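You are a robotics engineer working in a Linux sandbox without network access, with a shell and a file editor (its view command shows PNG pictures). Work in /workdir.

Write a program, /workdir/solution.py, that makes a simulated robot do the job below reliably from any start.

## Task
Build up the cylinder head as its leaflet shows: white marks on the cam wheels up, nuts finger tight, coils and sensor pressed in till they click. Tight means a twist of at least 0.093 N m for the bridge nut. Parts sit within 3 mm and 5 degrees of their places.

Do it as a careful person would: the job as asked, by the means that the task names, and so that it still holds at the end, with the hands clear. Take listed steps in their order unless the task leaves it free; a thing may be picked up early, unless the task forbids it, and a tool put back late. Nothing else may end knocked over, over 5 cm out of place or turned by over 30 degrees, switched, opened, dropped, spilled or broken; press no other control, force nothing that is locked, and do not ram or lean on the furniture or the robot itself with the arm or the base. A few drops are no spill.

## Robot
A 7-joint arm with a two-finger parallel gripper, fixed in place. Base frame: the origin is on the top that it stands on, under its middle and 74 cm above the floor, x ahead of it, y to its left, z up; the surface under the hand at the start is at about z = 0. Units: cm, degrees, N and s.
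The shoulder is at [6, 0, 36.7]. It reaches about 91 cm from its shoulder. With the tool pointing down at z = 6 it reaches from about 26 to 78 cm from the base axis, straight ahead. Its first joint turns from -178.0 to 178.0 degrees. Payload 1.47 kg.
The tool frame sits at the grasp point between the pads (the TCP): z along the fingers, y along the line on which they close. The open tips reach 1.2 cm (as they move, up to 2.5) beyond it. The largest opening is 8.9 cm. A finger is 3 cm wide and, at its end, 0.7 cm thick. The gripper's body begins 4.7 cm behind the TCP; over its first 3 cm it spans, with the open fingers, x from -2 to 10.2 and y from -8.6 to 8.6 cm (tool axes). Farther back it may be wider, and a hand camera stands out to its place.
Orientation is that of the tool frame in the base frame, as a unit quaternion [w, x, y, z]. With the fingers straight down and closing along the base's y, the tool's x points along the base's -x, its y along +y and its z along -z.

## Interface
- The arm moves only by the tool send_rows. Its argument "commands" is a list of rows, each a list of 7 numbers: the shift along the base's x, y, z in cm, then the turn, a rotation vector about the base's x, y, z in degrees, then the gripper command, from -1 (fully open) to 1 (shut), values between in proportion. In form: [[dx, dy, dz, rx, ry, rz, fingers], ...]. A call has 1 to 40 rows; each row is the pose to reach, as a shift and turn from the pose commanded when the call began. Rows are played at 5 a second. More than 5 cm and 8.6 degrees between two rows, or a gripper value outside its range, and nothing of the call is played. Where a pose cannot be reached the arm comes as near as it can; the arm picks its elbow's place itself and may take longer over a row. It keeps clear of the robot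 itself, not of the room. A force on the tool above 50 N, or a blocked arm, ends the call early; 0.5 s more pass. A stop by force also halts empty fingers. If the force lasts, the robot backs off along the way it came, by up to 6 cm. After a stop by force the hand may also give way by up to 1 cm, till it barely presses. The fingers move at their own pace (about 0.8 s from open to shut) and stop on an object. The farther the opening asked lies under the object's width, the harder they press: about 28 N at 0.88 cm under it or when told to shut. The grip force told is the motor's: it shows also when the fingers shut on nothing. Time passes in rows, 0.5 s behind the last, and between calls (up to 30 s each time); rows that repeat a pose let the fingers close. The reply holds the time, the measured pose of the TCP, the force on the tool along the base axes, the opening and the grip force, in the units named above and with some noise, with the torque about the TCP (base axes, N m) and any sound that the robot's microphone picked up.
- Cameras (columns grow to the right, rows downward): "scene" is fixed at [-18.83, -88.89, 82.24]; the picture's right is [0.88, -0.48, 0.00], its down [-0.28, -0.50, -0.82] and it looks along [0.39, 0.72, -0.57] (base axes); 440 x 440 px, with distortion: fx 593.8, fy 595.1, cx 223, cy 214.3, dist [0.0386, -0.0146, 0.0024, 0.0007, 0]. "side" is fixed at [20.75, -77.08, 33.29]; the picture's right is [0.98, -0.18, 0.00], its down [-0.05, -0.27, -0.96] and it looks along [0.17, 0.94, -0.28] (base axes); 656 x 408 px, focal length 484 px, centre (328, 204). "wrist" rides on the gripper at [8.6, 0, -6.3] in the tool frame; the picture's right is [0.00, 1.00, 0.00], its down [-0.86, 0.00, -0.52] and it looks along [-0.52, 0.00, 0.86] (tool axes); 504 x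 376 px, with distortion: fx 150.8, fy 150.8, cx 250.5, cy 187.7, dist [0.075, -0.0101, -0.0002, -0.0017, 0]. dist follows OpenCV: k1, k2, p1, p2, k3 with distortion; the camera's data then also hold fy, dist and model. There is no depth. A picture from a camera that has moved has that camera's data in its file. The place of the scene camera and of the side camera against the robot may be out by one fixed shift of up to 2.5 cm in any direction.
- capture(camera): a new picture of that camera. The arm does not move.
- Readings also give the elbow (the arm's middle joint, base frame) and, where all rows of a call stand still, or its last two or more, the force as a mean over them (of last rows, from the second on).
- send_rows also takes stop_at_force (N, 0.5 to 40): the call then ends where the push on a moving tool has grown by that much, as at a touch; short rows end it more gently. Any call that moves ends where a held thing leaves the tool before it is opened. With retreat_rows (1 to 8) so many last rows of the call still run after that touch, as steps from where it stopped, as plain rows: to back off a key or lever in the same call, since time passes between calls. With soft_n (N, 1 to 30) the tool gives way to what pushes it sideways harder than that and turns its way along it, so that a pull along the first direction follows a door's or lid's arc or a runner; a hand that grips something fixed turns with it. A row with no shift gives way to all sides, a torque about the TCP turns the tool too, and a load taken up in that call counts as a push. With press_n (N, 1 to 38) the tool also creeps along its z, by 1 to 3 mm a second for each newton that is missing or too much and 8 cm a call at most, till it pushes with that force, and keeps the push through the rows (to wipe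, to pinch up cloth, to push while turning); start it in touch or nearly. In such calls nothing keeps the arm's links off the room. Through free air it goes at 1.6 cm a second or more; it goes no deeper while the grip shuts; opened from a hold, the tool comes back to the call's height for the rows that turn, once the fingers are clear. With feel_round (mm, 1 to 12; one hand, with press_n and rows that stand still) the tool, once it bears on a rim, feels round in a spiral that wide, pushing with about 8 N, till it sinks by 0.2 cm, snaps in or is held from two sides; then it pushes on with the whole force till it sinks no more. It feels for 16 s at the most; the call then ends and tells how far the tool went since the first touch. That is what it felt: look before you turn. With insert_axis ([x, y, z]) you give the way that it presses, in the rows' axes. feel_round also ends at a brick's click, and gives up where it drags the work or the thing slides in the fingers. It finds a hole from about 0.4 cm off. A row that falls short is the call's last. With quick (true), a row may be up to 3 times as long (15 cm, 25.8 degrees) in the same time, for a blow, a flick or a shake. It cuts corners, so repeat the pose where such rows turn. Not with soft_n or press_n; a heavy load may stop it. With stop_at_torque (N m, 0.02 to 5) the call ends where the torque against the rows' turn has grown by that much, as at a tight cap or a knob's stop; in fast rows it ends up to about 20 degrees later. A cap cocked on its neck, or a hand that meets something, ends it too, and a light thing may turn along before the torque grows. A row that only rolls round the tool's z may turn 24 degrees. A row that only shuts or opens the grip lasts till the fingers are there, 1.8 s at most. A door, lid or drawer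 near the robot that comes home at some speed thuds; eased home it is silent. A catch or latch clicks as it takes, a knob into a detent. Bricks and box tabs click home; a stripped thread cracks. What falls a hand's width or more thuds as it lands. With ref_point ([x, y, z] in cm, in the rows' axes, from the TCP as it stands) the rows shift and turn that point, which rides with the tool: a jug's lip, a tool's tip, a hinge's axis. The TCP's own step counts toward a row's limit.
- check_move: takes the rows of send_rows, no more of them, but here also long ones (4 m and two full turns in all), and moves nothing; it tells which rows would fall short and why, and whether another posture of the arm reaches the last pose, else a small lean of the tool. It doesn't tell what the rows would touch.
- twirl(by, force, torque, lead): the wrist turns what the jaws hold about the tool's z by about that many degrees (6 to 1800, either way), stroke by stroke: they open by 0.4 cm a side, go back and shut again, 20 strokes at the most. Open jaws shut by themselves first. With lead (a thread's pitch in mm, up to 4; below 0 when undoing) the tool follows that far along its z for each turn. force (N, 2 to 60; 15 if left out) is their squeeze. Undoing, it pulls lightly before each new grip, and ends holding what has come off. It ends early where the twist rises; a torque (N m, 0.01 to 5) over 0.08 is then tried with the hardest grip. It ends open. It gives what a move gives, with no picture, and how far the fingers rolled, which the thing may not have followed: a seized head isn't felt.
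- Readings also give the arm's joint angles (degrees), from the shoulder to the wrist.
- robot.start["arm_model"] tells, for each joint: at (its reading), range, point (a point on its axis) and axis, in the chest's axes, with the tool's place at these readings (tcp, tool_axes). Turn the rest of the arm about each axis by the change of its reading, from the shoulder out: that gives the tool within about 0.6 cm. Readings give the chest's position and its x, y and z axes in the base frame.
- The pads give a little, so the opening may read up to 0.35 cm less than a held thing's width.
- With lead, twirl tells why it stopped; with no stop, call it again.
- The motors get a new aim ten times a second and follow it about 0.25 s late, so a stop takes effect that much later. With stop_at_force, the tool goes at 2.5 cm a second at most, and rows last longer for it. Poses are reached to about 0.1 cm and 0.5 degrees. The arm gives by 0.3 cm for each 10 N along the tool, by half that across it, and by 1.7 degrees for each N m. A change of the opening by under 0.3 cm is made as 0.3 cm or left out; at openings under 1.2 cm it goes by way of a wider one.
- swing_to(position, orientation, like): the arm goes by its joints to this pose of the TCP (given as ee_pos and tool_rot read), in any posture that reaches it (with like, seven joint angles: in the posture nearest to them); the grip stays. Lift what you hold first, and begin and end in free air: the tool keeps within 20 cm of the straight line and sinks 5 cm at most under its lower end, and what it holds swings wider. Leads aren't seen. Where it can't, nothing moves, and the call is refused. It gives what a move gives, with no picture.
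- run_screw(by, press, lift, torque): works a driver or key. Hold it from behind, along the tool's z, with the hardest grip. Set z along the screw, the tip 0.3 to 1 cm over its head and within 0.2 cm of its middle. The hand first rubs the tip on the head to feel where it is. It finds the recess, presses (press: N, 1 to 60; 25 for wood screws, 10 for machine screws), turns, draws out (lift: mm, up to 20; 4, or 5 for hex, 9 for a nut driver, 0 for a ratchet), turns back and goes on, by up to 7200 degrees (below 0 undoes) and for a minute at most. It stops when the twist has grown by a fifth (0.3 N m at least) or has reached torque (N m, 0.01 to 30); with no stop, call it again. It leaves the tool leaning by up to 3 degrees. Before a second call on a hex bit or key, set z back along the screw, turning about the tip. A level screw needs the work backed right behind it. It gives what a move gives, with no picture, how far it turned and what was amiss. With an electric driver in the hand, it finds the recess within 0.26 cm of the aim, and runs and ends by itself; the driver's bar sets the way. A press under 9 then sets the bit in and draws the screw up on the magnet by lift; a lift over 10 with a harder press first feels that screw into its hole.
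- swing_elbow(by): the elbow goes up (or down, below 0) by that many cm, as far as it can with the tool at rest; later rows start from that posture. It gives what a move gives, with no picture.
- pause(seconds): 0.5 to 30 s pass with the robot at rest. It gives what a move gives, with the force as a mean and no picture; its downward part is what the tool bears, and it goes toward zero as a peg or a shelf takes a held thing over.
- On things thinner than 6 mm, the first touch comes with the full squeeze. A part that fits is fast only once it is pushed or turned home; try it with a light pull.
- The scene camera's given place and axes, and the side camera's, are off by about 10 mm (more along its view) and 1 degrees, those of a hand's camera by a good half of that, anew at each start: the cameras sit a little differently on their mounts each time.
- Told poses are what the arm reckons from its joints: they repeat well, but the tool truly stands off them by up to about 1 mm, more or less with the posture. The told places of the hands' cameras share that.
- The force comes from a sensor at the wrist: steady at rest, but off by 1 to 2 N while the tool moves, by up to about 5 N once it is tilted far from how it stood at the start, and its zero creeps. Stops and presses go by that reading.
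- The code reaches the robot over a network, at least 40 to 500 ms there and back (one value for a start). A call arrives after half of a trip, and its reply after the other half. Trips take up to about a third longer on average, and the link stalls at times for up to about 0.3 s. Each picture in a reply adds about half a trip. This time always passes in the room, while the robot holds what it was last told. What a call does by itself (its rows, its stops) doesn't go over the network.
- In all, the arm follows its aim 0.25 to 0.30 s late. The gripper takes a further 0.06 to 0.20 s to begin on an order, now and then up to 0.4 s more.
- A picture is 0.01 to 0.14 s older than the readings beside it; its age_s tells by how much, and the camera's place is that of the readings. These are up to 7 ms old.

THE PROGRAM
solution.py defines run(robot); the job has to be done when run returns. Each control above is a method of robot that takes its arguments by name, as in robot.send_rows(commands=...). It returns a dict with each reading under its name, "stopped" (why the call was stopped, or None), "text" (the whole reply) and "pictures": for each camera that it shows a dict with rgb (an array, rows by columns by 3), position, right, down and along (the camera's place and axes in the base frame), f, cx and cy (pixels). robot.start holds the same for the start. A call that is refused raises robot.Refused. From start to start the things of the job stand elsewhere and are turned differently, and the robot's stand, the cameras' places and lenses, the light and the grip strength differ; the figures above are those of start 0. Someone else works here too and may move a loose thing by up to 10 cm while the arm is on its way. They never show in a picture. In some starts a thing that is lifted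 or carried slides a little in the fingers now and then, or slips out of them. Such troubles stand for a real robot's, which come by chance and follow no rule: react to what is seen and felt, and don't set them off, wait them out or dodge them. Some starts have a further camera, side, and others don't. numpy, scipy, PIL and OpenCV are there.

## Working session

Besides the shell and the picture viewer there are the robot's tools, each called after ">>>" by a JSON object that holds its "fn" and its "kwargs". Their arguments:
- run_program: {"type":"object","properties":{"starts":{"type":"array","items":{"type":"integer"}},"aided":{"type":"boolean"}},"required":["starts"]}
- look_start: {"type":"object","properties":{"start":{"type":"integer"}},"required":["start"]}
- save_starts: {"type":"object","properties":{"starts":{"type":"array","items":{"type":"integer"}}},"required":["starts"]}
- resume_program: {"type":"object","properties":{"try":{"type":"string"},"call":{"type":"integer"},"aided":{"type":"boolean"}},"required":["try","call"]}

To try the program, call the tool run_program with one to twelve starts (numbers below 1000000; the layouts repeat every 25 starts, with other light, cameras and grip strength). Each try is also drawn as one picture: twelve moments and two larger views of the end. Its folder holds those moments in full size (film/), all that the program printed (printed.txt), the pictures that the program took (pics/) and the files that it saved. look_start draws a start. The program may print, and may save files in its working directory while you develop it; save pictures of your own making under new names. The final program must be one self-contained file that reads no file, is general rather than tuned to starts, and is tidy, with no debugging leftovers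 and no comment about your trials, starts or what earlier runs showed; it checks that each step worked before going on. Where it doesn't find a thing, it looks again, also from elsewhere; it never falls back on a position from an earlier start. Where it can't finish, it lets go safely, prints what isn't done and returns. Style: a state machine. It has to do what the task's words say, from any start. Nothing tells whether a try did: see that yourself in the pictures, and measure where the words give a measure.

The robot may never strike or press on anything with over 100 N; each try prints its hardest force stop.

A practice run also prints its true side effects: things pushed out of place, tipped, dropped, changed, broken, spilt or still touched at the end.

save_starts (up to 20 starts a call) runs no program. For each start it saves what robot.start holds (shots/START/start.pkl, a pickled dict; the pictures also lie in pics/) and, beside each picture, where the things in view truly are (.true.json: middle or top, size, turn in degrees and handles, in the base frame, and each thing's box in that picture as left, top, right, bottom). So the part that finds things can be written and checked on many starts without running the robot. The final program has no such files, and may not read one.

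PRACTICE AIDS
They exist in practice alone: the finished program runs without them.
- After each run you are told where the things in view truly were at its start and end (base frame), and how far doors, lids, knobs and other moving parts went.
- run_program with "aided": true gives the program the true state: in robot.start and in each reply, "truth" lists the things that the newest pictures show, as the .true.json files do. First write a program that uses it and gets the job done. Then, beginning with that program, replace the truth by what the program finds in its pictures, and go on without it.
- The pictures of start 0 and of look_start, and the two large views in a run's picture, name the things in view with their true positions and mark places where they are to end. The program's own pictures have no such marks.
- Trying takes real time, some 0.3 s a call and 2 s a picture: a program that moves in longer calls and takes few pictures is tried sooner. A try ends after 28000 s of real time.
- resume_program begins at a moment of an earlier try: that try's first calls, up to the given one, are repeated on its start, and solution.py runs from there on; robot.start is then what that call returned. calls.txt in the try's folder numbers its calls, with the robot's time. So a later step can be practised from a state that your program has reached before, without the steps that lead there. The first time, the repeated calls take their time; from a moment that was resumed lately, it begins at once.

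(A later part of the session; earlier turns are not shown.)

```bash
cd /workdir; cat src/80_job.py
```

```text
# ---------------------------------------------------------------------------------------------------------
# The job
# ---------------------------------------------------------------------------------------------------------

MARK_AIM, MARK_LIMIT, WHEEL_OPENING = 1.5, 4.5, 7.1
SETBACKS_PER_SEAT = 20
MISFITS_TO_REGRIP, MISFITS_TO_DISTRUST = 3, 5  # after so many, a part is gripped anew, or its pose in the fingers is doubted
SEARCH_ROUNDS = ((18, 5), (32, 8), (200, 14))
OBLIQUE = unit(ring(1.0, 1.0, 4))


class State(Enum):
    SURVEY = auto()      # find the head and everything else, and measure the camera's mounting
    CHOOSE = auto()      # decide on the next step
    SEARCH = auto()      # look for things that are not where they were
    EXAMINE = auto()     # see which way up a part lies that was found again
    DRAG = auto()        # draw a part out to where it can be gripped
    PICK = auto()        # grip a part and lift it
    CARRY = auto()       # take it over its seat or over a free spot
    SET_DOWN = auto()    # put it on the bench to grip it anew
    INSERT = auto()      # lower it into its seat
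    START_NUT = auto()   # turn a nut till its thread has taken
    TIGHTEN = auto()     # run it down and tighten it
    PRESS = auto()       # press a part home with the finger tips
    CHECK = auto()       # see that the part sits as it should
    READ_MARKS = auto()  # see that the white marks are up; work on the head can roll the camshafts
    TURN_CAM = auto()    # turn a camshaft by its wheel
    RECOVER = auto()     # get clear after a setback
    FINISH = auto()      # clear the hand and report
    DONE = auto()


@dataclass
class Quest:
    """A search for a kind of thing round a spot. It widens with each round and keeps its views.

    A part that was lost `over_seat` may have dropped into it.
    """
    kind: Kind
    spot: np.ndarray
    rounds: int = 0
    over_seat: bool = False
    views: list = field(default_factory=list)


class Job:
    def __init__(self, robot):
        self.arm, self.scene = Arm(robot), None
        self.seat = self.plan = self.way = self.grip = self.quest = self.fault = None
        self.angles = {}
        self.setbacks = self.misfits = self.presses = self.turns = 0
        self.unchecked = self.regripping = False

    def run(self, state=State.SURVEY):
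        while state is not State.DONE:
            log_state(self, state)
            try:
                state = getattr(self, state.name.lower())()
            except Setback as setback:
                print(f"{state.name.lower()}: {setback}")
                self.setbacks += 1
                state = State.RECOVER if self.setbacks <= SETBACKS_PER_SEAT else State.FINISH

    def fail(self, fault):
        self.fault = fault
        return State.FINISH

    # ----- getting about -----

    def arrive(self, lane, tool, load=NO_LOAD):
        """Swings to the top of a lane; tells whether the arm can go down it to the tool pose."""
        obstacles = self.scene.swing_obstacles(7.5 if len(load) else 11.0)
        return self.arm.swing(lane.joints, obstacles, load) and self.arm.reaches([*lane.stops[::-1], tool])

    def arrive_at_one(self, visits):
        """Swings over the first of the visits that the arm can make, and returns that one, or None."""
        return next((visit for visit in itertools.islice(visits, 4) if self.arrive(visit.lane, visit.tool)), None)

    # ----- looking round -----

    def look_from(self, stops, obstacles):
        return [self.arm.look() for joints in tour(self.arm.joints, stops) if self.arm.swing(joints, obstacles)]

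    def look_over(self, area, known, most):
        """New views of an area of the bench, chosen to add most to the known ones."""
        blockers, points = STAND + self.scene.solids(*self.scene.loose), area.spots(3.5) + 1.5 * Z
        points = points[(clearance(points[:, None], 0.0, blockers) > 0) & (length(points - SHOULDER * X) < 88)]
        azimuth, radius = product(np.arange(-135.0, 136, 15), [30.0, 42, 54, 64])
        places = apply(turn(Z, azimuth) @ shift(radius, 0, 22), 0 * X) + SHOULDER * X
        places = places[length(places[:, None, :2] - points[:, :2]).min(1, initial=np.inf) < 16]
        obstacles = self.scene.swing_obstacles(15.0)
        choices = viewpoints(places, np.arange(0, 360, 60), obstacles)
        return self.look_from(covering_postures(choices, points, blockers, known, most), obstacles)

    def look_at_head(self):
        obstacles, stops = self.scene.swing_obstacles(14.5), []
        for yaw, side, height in zip(np.arange(0.0, 360, 45), [6, 6, -6, -6] * 2, [18.5, 24] * 4):
            places = apply(shift(*self.scene.head.pose[:3, 3]) @ turn(Z, yaw), lattice([-5, -9, -1], [side, 0, -side], height))
            stops += list(viewpoints(places, [yaw], obstacles)[:1])
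        return self.look_from(stops, obstacles)

    def close_views(self, thing, focus, directions, nearest):
        """Takes, one by one, close views of a point of a thing from those of the directions that can be had."""
        arm = self.arm
        arm.set_fingers(FULL_GAP)
        for direction in directions:
            visit = self.arrive_at_one(close_viewpoints(self.scene, thing, focus, direction, nearest))
            if visit:
                arm.descend(*visit.lane.stops[-2::-1], visit.tool)
                view = arm.look()
                arm.retreat()
                yield view

    def survey(self):
        arm, unknown = self.arm, [layer(28.0)]
        arm.go(moved(arm.pose, max(35 - arm.pose[2, 3], 0) * Z))
        azimuths = np.arange(-105.0, 106, 30) + 10 * (self.setbacks % 3)
        tools = moved(turn(Z, azimuths) @ shift(43, 0, 34) @ turn(Z, -90.0 + 60 * self.setbacks) @ POINTING_DOWN, SHOULDER * X)
        joints, costs = best_postures(tools, unknown)
        views = self.look_from(sorted(joints[np.isfinite(costs)], key=lambda q: q[0] + q[2]), unknown)
        arm.camera.balance(views)
        evidence = Evidence(views, list(STAND))
        area = bench_area(evidence)
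        leaflets = find(LEAFLET, evidence, area)
        evidence.cover([solid for leaflet in leaflets for solid in leaflet.solids])
        heads = find(HEAD, evidence, area)
        if not heads or not leaflets:
            raise Setback("the head or its leaflet was not found")
        scene = self.scene = Scene(heads[0], leaflets[0], area)
        views += self.look_at_head()
        blockers = STAND + scene.leaflet.solids
        scene.head = (find(HEAD, Evidence(views, list(blockers)), Area([scene.head.middle], 12)) or heads)[0]
        share = calibrate(scene.head, views, blockers)
        log("head", share, scene.head.pose[:2, 3], heading(scene.head.pose[:3, 0]), arm.camera.correction[:3, 3], turn_between(np.eye(4), arm.camera.correction))
        if share < 0.45:
            self.scene = None
            raise Setback("the head could not be measured")
        fit_resting(scene.leaflet, views, STAND + scene.head.solids)
        scene.area = bench_area(Evidence(views, STAND + scene.solids()))
        views += self.look_over(scene.area, views, 10)
        scene.find_missing(views, scene.area)
        log_scene(self, views)
        return State.CHOOSE

    def search(self):
        scene, quest, spots = self.scene, self.quest, self.scene.area.spots(2.0)
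        radius, count = SEARCH_ROUNDS[min(quest.rounds, len(SEARCH_ROUNDS) - 1)]
        near = spots[length((spots - quest.spot)[:, :2]) < radius]
        area = Area(near, 1.0) if len(near) > 30 else scene.area
        if quest.rounds >= len(SEARCH_ROUNDS):
            self.setbacks += 4
            scene.mistaken = []
        self.arm.set_fingers(FULL_GAP)
        views = self.look_over(area, quest.views, count)
        quest.rounds, quest.views = quest.rounds + 1, quest.views + views
        for thing in scene.gone(views):
            log("  gone", thing.kind.name, thing.middle)
            scene.lose(thing)
        scene.unsure += [thing for thing in scene.find_missing(quest.views, area, quest.kind) if thing.kind in SECTIONS]
        log_scene(self, quest.views)
        return State.CHOOSE if self.setbacks <= SETBACKS_PER_SEAT else State.FINISH

    def examine(self):
        """Looks at the part from above, and then along and across the way that it seems to lie."""
        scene, far = self.scene, self.quest.views
        thing = scene.unsure.pop()
        kind, solids, nearest = thing.kind, scene.solids(thing), 8.0 + thing.kind.size
        views = list(self.close_views(thing, thing.middle, [Z], nearest))
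        anchor = Area([apply(thing.pose, kind.marks[0].points[0])], 2.0)
        seen = as_it_lies((find(kind, Evidence(views + far, STAND + solids), anchor) or [thing])[0], views or far, solids)
        log("  first", angle_between(seen.pose[:3, 2], Z), seen.score, seen.middle - thing.middle)
        views += self.close_views(thing, seen.middle, OBLIQUE @ level_frame(seen)[:3, :3].T, nearest)
        seen = as_it_lies(seen, views if len(views) > 1 else views + far, solids)
        log_examined(self, thing, seen, views)
        scene.loose.remove(thing)
        if seen.score > 0.4:
            scene.loose.append(replace(seen, examined=True))
        else:
            scene.mistaken.append(thing)
            scene.unsure += [thing for thing in scene.find_missing(far, Area([self.quest.spot], 20), kind) if thing.kind in SECTIONS]
            raise Setback(f"what looked like a {kind.name} is none")
        return State.CHOOSE

    def look_for(self, thing, reason):
        """Has a loose thing looked for anew."""
        self.scene.lose(thing)
        self.quest = Quest(thing.kind, thing.middle)
        raise Setback(f"the {thing.kind.name} {reason}")

    def confirm(self, thing, views):
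        """Measures a part that is about to be touched. A small one has to match well, or it may have been upset."""
        solids = STAND + self.scene.solids(thing)
        log_before = thing.middle
        edges = fit_resting(thing, views, solids, settled=True) or 0.0
        colours = Evidence(views, solids).agreement(thing.kind.marks, thing.pose[None])[0]
        log("  confirm", edges, colours, thing.middle, thing.middle - log_before, log_truth(self, thing))
        if edges < 0.22 or not thing.examined and (colours < 0.4 or edges < (0.5 if thing.kind in (TAPPET, NUT) else 0.3)):
            self.look_for(thing, "is not where it was")

    def locate_head(self, views):
        """The head's pose as the views show it round the seat, or as it was if they do not tell."""
        scene, head = self.scene, self.scene.assembly()
        held = placed(self.seat.kind.solids, views[-1].tool @ inverse(self.grip.tool)) if self.grip else []
        blockers = STAND + scene.solids(scene.head, *scene.fitted.values()) + held
        edges = fit_edges(head, views, [0.25, 0.25, 0.2, 0, 0, 0.3], shift(*(head.pose @ self.seat.pose)[:3, 3]), blockers)
        log("  head", edges, (head.pose @ self.seat.pose - scene.head.pose @ self.seat.pose)[:3, 3], log_truth(self, scene.head))
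        return head.pose if (edges or 0.0) > 0.3 else scene.head.pose

    # ----- deciding -----

    def choose(self):
        scene, quest = self.scene, self.quest
        self.seat = next((seat for seat in SEATS if seat not in scene.fitted), None)
        if self.seat is None:
            return State.FINISH
        if scene.unsure:
            return State.EXAMINE
        if quest and (not quest.rounds or scene.missing(quest.kind) and quest.rounds < len(SEARCH_ROUNDS)):
            return State.SEARCH
        if quest and quest.over_seat and scene.missing(quest.kind):
            self.quest = None
            self.count_as_fitted()
            return State.CHECK
        if not scene.parts(self.seat.kind):
            if not quest or quest.kind is not self.seat.kind:
                self.quest = Quest(self.seat.kind, scene.head.middle, len(SEARCH_ROUNDS) - 1)
            return State.SEARCH
        self.quest, self.plan = None, plan_for(scene, self.seat, self.regripping)
        if self.plan is None:
            self.setbacks += 4
            self.look_for(scene.parts(self.seat.kind)[0], "cannot be taken to its seat")
        log_plan(self)
        return State.PICK if isinstance(self.plan, Transfer) else State.DRAG

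    # ----- taking parts -----

    def approach(self, thing, lane, tool):
        """Goes down the lane to just short of a part, and returns the tool pose that suits where it is seen to be."""
        held_as, views = inverse(thing.pose) @ tool, [self.arm.look()]
        self.confirm(thing, views)
        for other in self.scene.gone(views) if not self.setbacks else ():
            if length(other.middle - thing.middle) < 16 + other.kind.size:
                self.quest = Quest(other.kind, other.middle)
                raise Setback(f"the {other.kind.name} seems to have been moved")
        tool, planned = thing.pose @ held_as, tool
        if length(tool[:3, 3] - planned[:3, 3]) > 1.0 or length(turn_between(tool, planned)) > 10:
            raise Setback(f"the {thing.kind.name} lies differently")
        self.arm.descend(*lane.stops[-2::-1], moved(tool, 3.0 * unit(lane.stops[0][:3, 3] - planned[:3, 3])))
        views.append(self.arm.look())
        self.confirm(thing, views)
        return thing.pose @ held_as

    def drag(self):
        arm, touch = self.arm, self.plan
        arm.set_fingers(0.0)
        if not self.arrive(touch.lane, touch.tool):
            raise Setback(f"the {touch.thing.kind.name} is out of reach")
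        tool = self.approach(touch.thing, touch.lane, touch.tool)
        arm.descend(tool)
        if not arm.feel(moved(tool, -1.0 * Z), force=3, step=0.1):
            self.look_for(touch.thing, "was not felt")
        log("  touch", arm.pose[:3, 3] - tool[:3, 3], arm.force)
        arm.line(moved(arm.pose, touch.offset), step=0.3, press_n=6, insert_axis=[0, 0, -1])
        log("  dragged", arm.pose[:3, 3] - tool[:3, 3], arm.force, arm.stopped)
        arm.trail = touch.way_out.stops[::-1]
        self.look_for(touch.thing, "was drawn out, to be gripped")

    def pick(self):
        arm, plan, thing = self.arm, self.plan, self.plan.thing
        while True:
            way = plan.start.way(plan.grip)
            if way is None:
                plan.grip.cost += 1.0
                raise Setback(f"the {thing.kind.name} is out of reach")
            arm.set_fingers(way.opening)
            if self.arrive(way.empty, way.tool):
                break
            plan.start.reject(plan.grip)
        tool = self.approach(thing, way.empty, way.tool)
        tool = moved(tool, max(0.1 - hand_room(tool, way.opening, [BENCH]), 0) * Z)
        arm.align(moved(tool, 2.0 * unit(way.empty.stops[0][:3, 3] - way.tool[:3, 3])))
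        if arm.feel(tool, force=4, step=0.25):
            if length(arm.pose[:3, 3] - tool[:3, 3]) > 0.35:
                plan.grip.cost += 0.5
                self.look_for(thing, "has something in the fingers' way")
            arm.go(moved(arm.pose, 0.12 * Z))
< truncated lines 289-290 >
...pose[:3, 3] - tool[:3, 3], arm.force)
        if abs(arm.gap + 0.05 - plan.grip.width) > 0.4:
            arm.set_fingers(way.opening)
            plan.grip.cost += 0.5
            self.look_for(thing, "was not gripped as planned")
        self.scene.loose.remove(thing)
        view, held = arm.look(), Thing(thing.kind, thing.pose @ inverse(plan.start.pose) @ way.part)
        self.grip = replace(plan.grip, tool=inverse(pose_as_gripped(held, view, STAND + self.scene.solids())) @ view.tool)
        log_hand(self, view, "ref")
        self.misfits, arm.clicked, carried_by = 0, False, arm.pose[:3, 3] - way.tool[:3, 3]
        arm.trail = [moved(stop, carried_by * [1, 1, 0]) for stop in way.loaded.stops[::-1]]
        arm.retreat()
        return State.CARRY

    def holds(self):
        return self.arm.gap > 0.7

    def look_at_grip(self):
        """Brings the held part's pose in the fingers up to date, and returns the view that shows it."""
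        view, kind = self.arm.look(), self.plan.thing.kind
        if not self.holds():
            raise Setback(f"the {kind.name} slipped out")
        log_hand(self, view, "now")
        held = pose_in_fingers(Thing(kind, view.tool @ inverse(self.grip.tool)), view)
        self.grip = replace(self.grip, tool=inverse(held) @ view.tool)
        if abs(self.arm.gap - self.grip.width) > 0.8:
            self.misfits = max(self.misfits, MISFITS_TO_DISTRUST)
        return view

    def has_slid(self):
        """Whether the held part sits too differently from what was planned."""
        error = inverse(self.plan.grip.tool) @ self.grip.tool
        return length(error[:3, 3]) > 0.45 or length(turn_between(np.eye(4), error)) > 5

    def carry(self):
        arm, plan, thing = self.arm, self.plan, self.plan.thing
        self.look_at_grip()
        if self.has_slid():
            plan.grip = replace(self.grip, fits=can_fit(thing.kind, self.grip.tool))
        for _ in range(6):
            if not plan.end.way(plan.grip) or not plan.stage and (not plan.grip.fits or self.misfits >= MISFITS_TO_REGRIP):
                thing.pose = arm.pose @ inverse(self.grip.tool)
                detour = staged_transfer(self.scene, thing, None, [plan.grip], None)
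                if detour is None:
                    break
                plan.end, plan.stage = detour.end, detour.stage
            self.way = plan.end.way(plan.grip)
            if self.arrive(self.way.loaded, self.way.tool, load_of(thing.kind, self.grip)):
                return State.SET_DOWN if plan.stage else State.INSERT
            plan.end.reject(plan.grip)
        raise Setback(f"no place was found for the {thing.kind.name}")

    # ----- putting parts down and in -----

    def let_go(self):
        """Opens the fingers, and keeps the empty hand's lane as the way back."""
        arm, self.grip = self.arm, None
        off = (arm.pose[:3, 3] - self.way.tool[:3, 3]) * [1, 1, 0]
        arm.trail = [moved(stop, off) for stop in self.way.empty.stops[::-1]]
        arm.set_fingers(self.way.opening)

    def count_as_fitted(self):
        self.scene.fitted[self.seat] = Thing(self.seat.kind, self.scene.head.pose @ self.seat.pose)
        self.unchecked, self.presses, self.turns = True, 0, 0

    def leave_in_seat(self):
        self.count_as_fitted()
        self.let_go()
        self.arm.retreat()

    def lower_by_feel(self, *stops):
        """Lowers the hand through the stops and on down, till it or what it holds touches."""
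        self.arm.trail.append(self.arm.pose)
        self.arm.feel(*stops, moved(stops[-1], -stops[-1][2, 3] * Z), force=3, step=0.15)

    def lower_to_stage(self):
        arm, way, stage = self.arm, self.way, self.plan.stage
        arm.descend(*[moved(stop, 1.0 * Z) for stop in way.loaded.stops[-2::-1]])
        self.look_at_grip()
        goal = way.part @ self.grip.tool
        goal = moved(goal, max((0.1 if stage.height else -0.3) - hand_room(goal, way.opening, [BENCH]), 0) * Z)
        arm.align(moved(goal, 1.2 * Z))
        if arm.feel(moved(goal, (0.0 if stage.height else -0.6) * Z), force=3, step=0.12) and arm.pose[2, 3] > goal[2, 3] + 0.9:
            raise Setback("the spot for setting the part down is taken")
        log("  down", arm.pose[:3, 3] - goal[:3, 3], arm.stopped)

    def set_down(self):
        arm, way, stage, kind = self.arm, self.way, self.plan.stage, self.plan.thing.kind
        thing, distrusted = Thing(kind, moved(way.part, -stage.height * Z), stage.rest), self.misfits >= MISFITS_TO_DISTRUST
        try:
            self.lower_by_feel(*way.loaded.stops[::-1]) if distrusted else self.lower_to_stage()
        except Setback:
            self.scene.lost.append(thing)
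            self.plan.end.ways[self.plan.grip], self.misfits = None, self.misfits + 2
            raise
        self.scene.loose.append(thing)
        if distrusted or stage is not stages_of(kind)[0]:
            self.scene.lose(thing)
            self.quest = Quest(kind, thing.middle)
        self.setbacks, self.regripping = self.setbacks + 1, True
        self.let_go()
        arm.retreat()
        return State.CHOOSE

    def insert(self):
        arm, way, seat = self.arm, self.way, self.seat
        views = [self.look_at_grip()]
        if not self.has_slid():
            arm.descend(*way.loaded.stops[-2::-1])
            views.append(self.look_at_grip())
        self.misfits += 1
        if self.has_slid() or self.misfits > MISFITS_TO_DISTRUST:
            raise Setback(f"the {seat.kind.name} slid in the fingers")
        goal = self.locate_head(views) @ inverse(self.scene.head.pose) @ way.part @ self.grip.tool
        arm.align(moved(goal, (seat.entry - seat.release + 0.5) * Z))

        def height():
            return arm.pose[2, 3] - goal[2, 3]

        def lower():
            depth = height() + (0.0 if seat.kind is TAPPET else 0.6)
            return arm.feel(moved(arm.pose, -depth * Z), force=4 if seat.kind is NUT else 9, step=0.13)

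        touched = lower()
        log("  lowered", touched, height(), arm.force, arm.gap)
        if height() > 0.4 and self.holds() and seat.kind is not NUT:
            arm.stand(6, press_n=5, insert_axis=[0, 0, -1], feel_round=5)
            log("  felt round", height(), arm.pose[:2, 3] - goal[:2, 3], arm.force, arm.stopped)
            touched = height() < 0.4 or lower()
            log("  lowered", touched, height(), arm.force, arm.gap)
        arm.trail.append(moved(arm.pose, 2.0 * Z))
        if height() > 0.45 or not self.holds() or not touched and seat.kind is not TAPPET:
            raise Setback(f"the {seat.kind.name} did not go in")
        if seat.kind is NUT:
            return State.START_NUT
        self.leave_in_seat()
        return State.PRESS if seat.clicks and not arm.clicked else State.CHECK

    def nut_axis(self):
        return apply(self.arm.pose @ inverse(self.grip.tool), 0 * X)

    def start_nut(self):
        """Turns the nut back a little and then on, under a light push, till a light pull no longer lifts it."""
        arm, touching = self.arm, self.arm.pose
        low, high = turning_room(touching, arm.joints, self.nut_axis(), NUT_OPENING, self.scene.obstacles())
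        for offset in np.r_[[0 * X], ring(0.2, 0, 4)]:
            start = moved(touching, offset)
            if offset.any():
                arm.align(moved(start, 0.5 * Z))
                arm.feel(moved(start, -0.5 * Z), force=3, step=0.12)
            for angle in (max(min(-25, high - 60), low), 60.0):
                arm.sweep(circled(arm.pose, self.nut_axis(), np.linspace(0, angle, 9)), press_n=3, insert_axis=[0, 0, -1])
            arm.go(moved(arm.pose, 0.1 * Z))
            log_before = arm.pose[2, 3]
            taken = arm.feel(moved(arm.pose, 0.5 * Z), force=3, step=0.08)
            log("  thread", taken, log_before - touching[2, 3], arm.pose[2, 3] - touching[2, 3], arm.force, arm.gap)
            if not self.holds():
                break
            if taken:
                arm.go(moved(arm.pose, -0.1 * Z))
                return State.TIGHTEN
        raise Setback("the nut's thread did not take")

    def tighten(self):
        strokes, self.fault = Strokes(self.arm, self.nut_axis(), self.scene.obstacles()), "a nut is not tight"
        log("  room", strokes.low, strokes.high, self.arm.joints)
        try:
            if strokes.tighten():
                self.fault = None
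            self.arm.set_fingers(NUT_OPENING)
            strokes.go(0.0)
        finally:
            self.leave_in_seat()
        return State.CHECK

    def press(self):
        arm, seat, thing = self.arm, self.seat, self.scene.fitted[self.seat]
        self.presses += 1
        top = thing.middle + (thing.kind.middle[2] + seat.release) * Z
        arm.set_fingers(0.0)
        touch = self.arrive_at_one(touches(self.scene, thing, top[None], [0 * X]))
        if not touch:
            raise Setback(f"the {thing.kind.name} is out of reach")
        arm.descend(*touch.lane.stops[-2::-1], moved(touch.tool, 1.5 * Z))
        if arm.feel(moved(touch.tool, -1.5 * Z), force=3, step=0.1):
            log("  top", arm.pose[2, 3] - touch.tool[2, 3], arm.force)
            arm.push(47 if seat.clicks else 10)
        arm.retreat()
        return State.CHECK

    # ----- checking -----

    def seen_in_seat(self, views):
        """The newly fitted part as the views show it, scored by its edges, and how far it stands above its seat."""
        thing, frame = self.scene.fitted[self.seat], self.locate_head(views) @ self.seat.pose
        seen, roll = Thing(thing.kind, frame, Rest(frame, (0.2, 1, 1), STUDS[0, 2])), 10 * (thing.kind in CAMS)
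        seen.score = fit_edges(seen, views, [0.08 + roll / 50, 0.08, 0.7, roll, 0, 0], frame, STAND + self.scene.solids(thing)) or 0.0
        log("  check", len(views), seen.score, (inverse(frame) @ seen.pose)[:3, 3], turn_between(np.eye(4), inverse(frame) @ seen.pose)[0], log_truth(self, thing))
        return seen, seen.pose[2, 3] - frame[2, 3]

    def check(self):
        scene, seat, thing = self.scene, self.seat, self.scene.fitted[self.seat]
        seen, height = self.seen_in_seat([self.arm.look()])
        if seen.score < 0.6 or abs(height) > 0.3 or self.fault:
            top = thing.middle + 0.8 * thing.kind.middle[2] * Z
            views = self.close_views(thing, top, OBLIQUE @ scene.head.pose[:3, :3].T, 8.0 + min(thing.kind.size, 6))
            views = list(itertools.islice(views, 2))
            seen, height = self.seen_in_seat(views) if views else (seen, height)
            log_views(self, "check", views)
        if seen.score < 0.3:
            del scene.fitted[seat]
            self.unchecked, self.fault, self.quest = False, None, Quest(thing.kind, thing.middle)
            raise Setback(f"the {thing.kind.name} is not in its seat")
        if self.fault:
            return State.FINISH
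        home = self.arm.clicked and height < 0.9 if seat.clicks else height < 0.3
        if not home and self.presses < 2 and thing.kind not in (NUT, *CAMS):
            return State.PRESS
        if not home and (seat.clicks or height > 0.55):
            return self.fail(f"a {thing.kind.name} is not home")
        return State.READ_MARKS

    def read_marks(self):
        scene, self.angles = self.scene, {}
        cams = [thing for thing in scene.fitted.values() if thing.kind in CAMS]
        if cams:
            focus = np.mean([apply(cam.pose, [-12.2, 0, 1.0]) for cam in cams], 0)
            directions = unit(lattice([-1, -0.5], [0, -0.5, 0.5], 1.2)) @ scene.head.pose[:3, :3].T
            for view in self.close_views(cams[0], focus, directions, 13.0):
                angles = {cam: mark_angle(cam, view, STAND + scene.solids(cam)) for cam in cams}
                self.angles = {cam: angle for cam, angle in angles.items() if angle is not None} | self.angles
                if len(self.angles) == len(cams):
                    break
        worst = max(map(abs, self.angles.values()), default=0.0)
        if worst > MARK_AIM and self.turns < (20 if worst > MARK_LIMIT else 4):
            return State.TURN_CAM
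        if worst > MARK_LIMIT:
            return self.fail("a white mark is not up")
        self.setbacks, self.regripping, self.unchecked = 0, False, False
        return State.CHOOSE

    def turn_cam(self):
        arm, cam = self.arm, max(self.angles, key=lambda cam: abs(self.angles[cam]))
        self.turns += 1
        arm.set_fingers(WHEEL_OPENING)
        visit = self.arrive_at_one(wheel_visits(self.scene, cam, WHEEL_OPENING))
        if not visit:
            raise Setback(f"the wheel of the {cam.kind.name} is out of reach")
        arm.descend(*visit.lane.stops[-2::-1], visit.tool)
        arm.align(visit.tool)
        try:
            arm.set_fingers(0.0)
            angle = mark_angle(cam, arm.look(), STAND + self.scene.solids(cam))
            log("  wheel", arm.gap, arm.force, angle_between(visit.tool[:3, 2], -Z))
            angle = np.clip(self.angles[cam] if angle is None else angle, -12, 12)
            arm.go(cam.pose @ turn(X, -angle) @ inverse(cam.pose) @ arm.pose)
            arm.rest()
        finally:
            arm.set_fingers(WHEEL_OPENING)
        arm.retreat()
        return State.READ_MARKS

    # ----- getting clear -----

    def recover(self):
        arm, scene = self.arm, self.scene
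        if self.grip:
            arm.rest(1.0)
            if not self.holds():
                kind, spot = self.plan.thing.kind, arm.pose[:3, 3]
                near = length(spot[:2] - (scene.head.pose @ self.seat.pose)[:2, 3]) < 3 + kind.size
                self.grip, self.quest = None, Quest(kind, spot, over_seat=near and kind is self.seat.kind and kind is not NUT)
        arm.retreat()
        if scene is None:
            return State.SURVEY
        if self.grip:
            return State.CARRY
        higher = moved(arm.pose, max(HOVER_HEIGHT + 3 - arm.pose[2, 3], 0) * Z)
        if hand_room(along([arm.pose, higher], 1.2), arm.gap, scene.obstacles()).min() > 0 and arm.reaches([higher]):
            arm.go(higher)
        return State.CHECK if self.unchecked else State.CHOOSE

    def finish(self):
        arm = self.arm
        with suppress(Setback):
            arm.retreat()
            if self.grip:
                self.misfits = np.inf
                self.carry()
                self.set_down()
        with suppress(Setback):
            if self.grip:
                self.lower_by_feel(arm.pose)
                arm.set_fingers(self.grip.width + WIDE)
            arm.retreat()
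            arm.go(moved(arm.pose, max(30 - arm.pose[2, 3], 0) * Z))
        left = [seat.kind.name for seat in SEATS if not self.scene or seat not in self.scene.fitted]
        undone = [self.fault] * bool(self.fault) + ["not fitted: " + ", ".join(left)] * bool(left)
        print("Not done: " + "; ".join(undone) if undone else "The cylinder head is built up.")
        return State.DONE


def run(robot):
    Job(robot).run()
```

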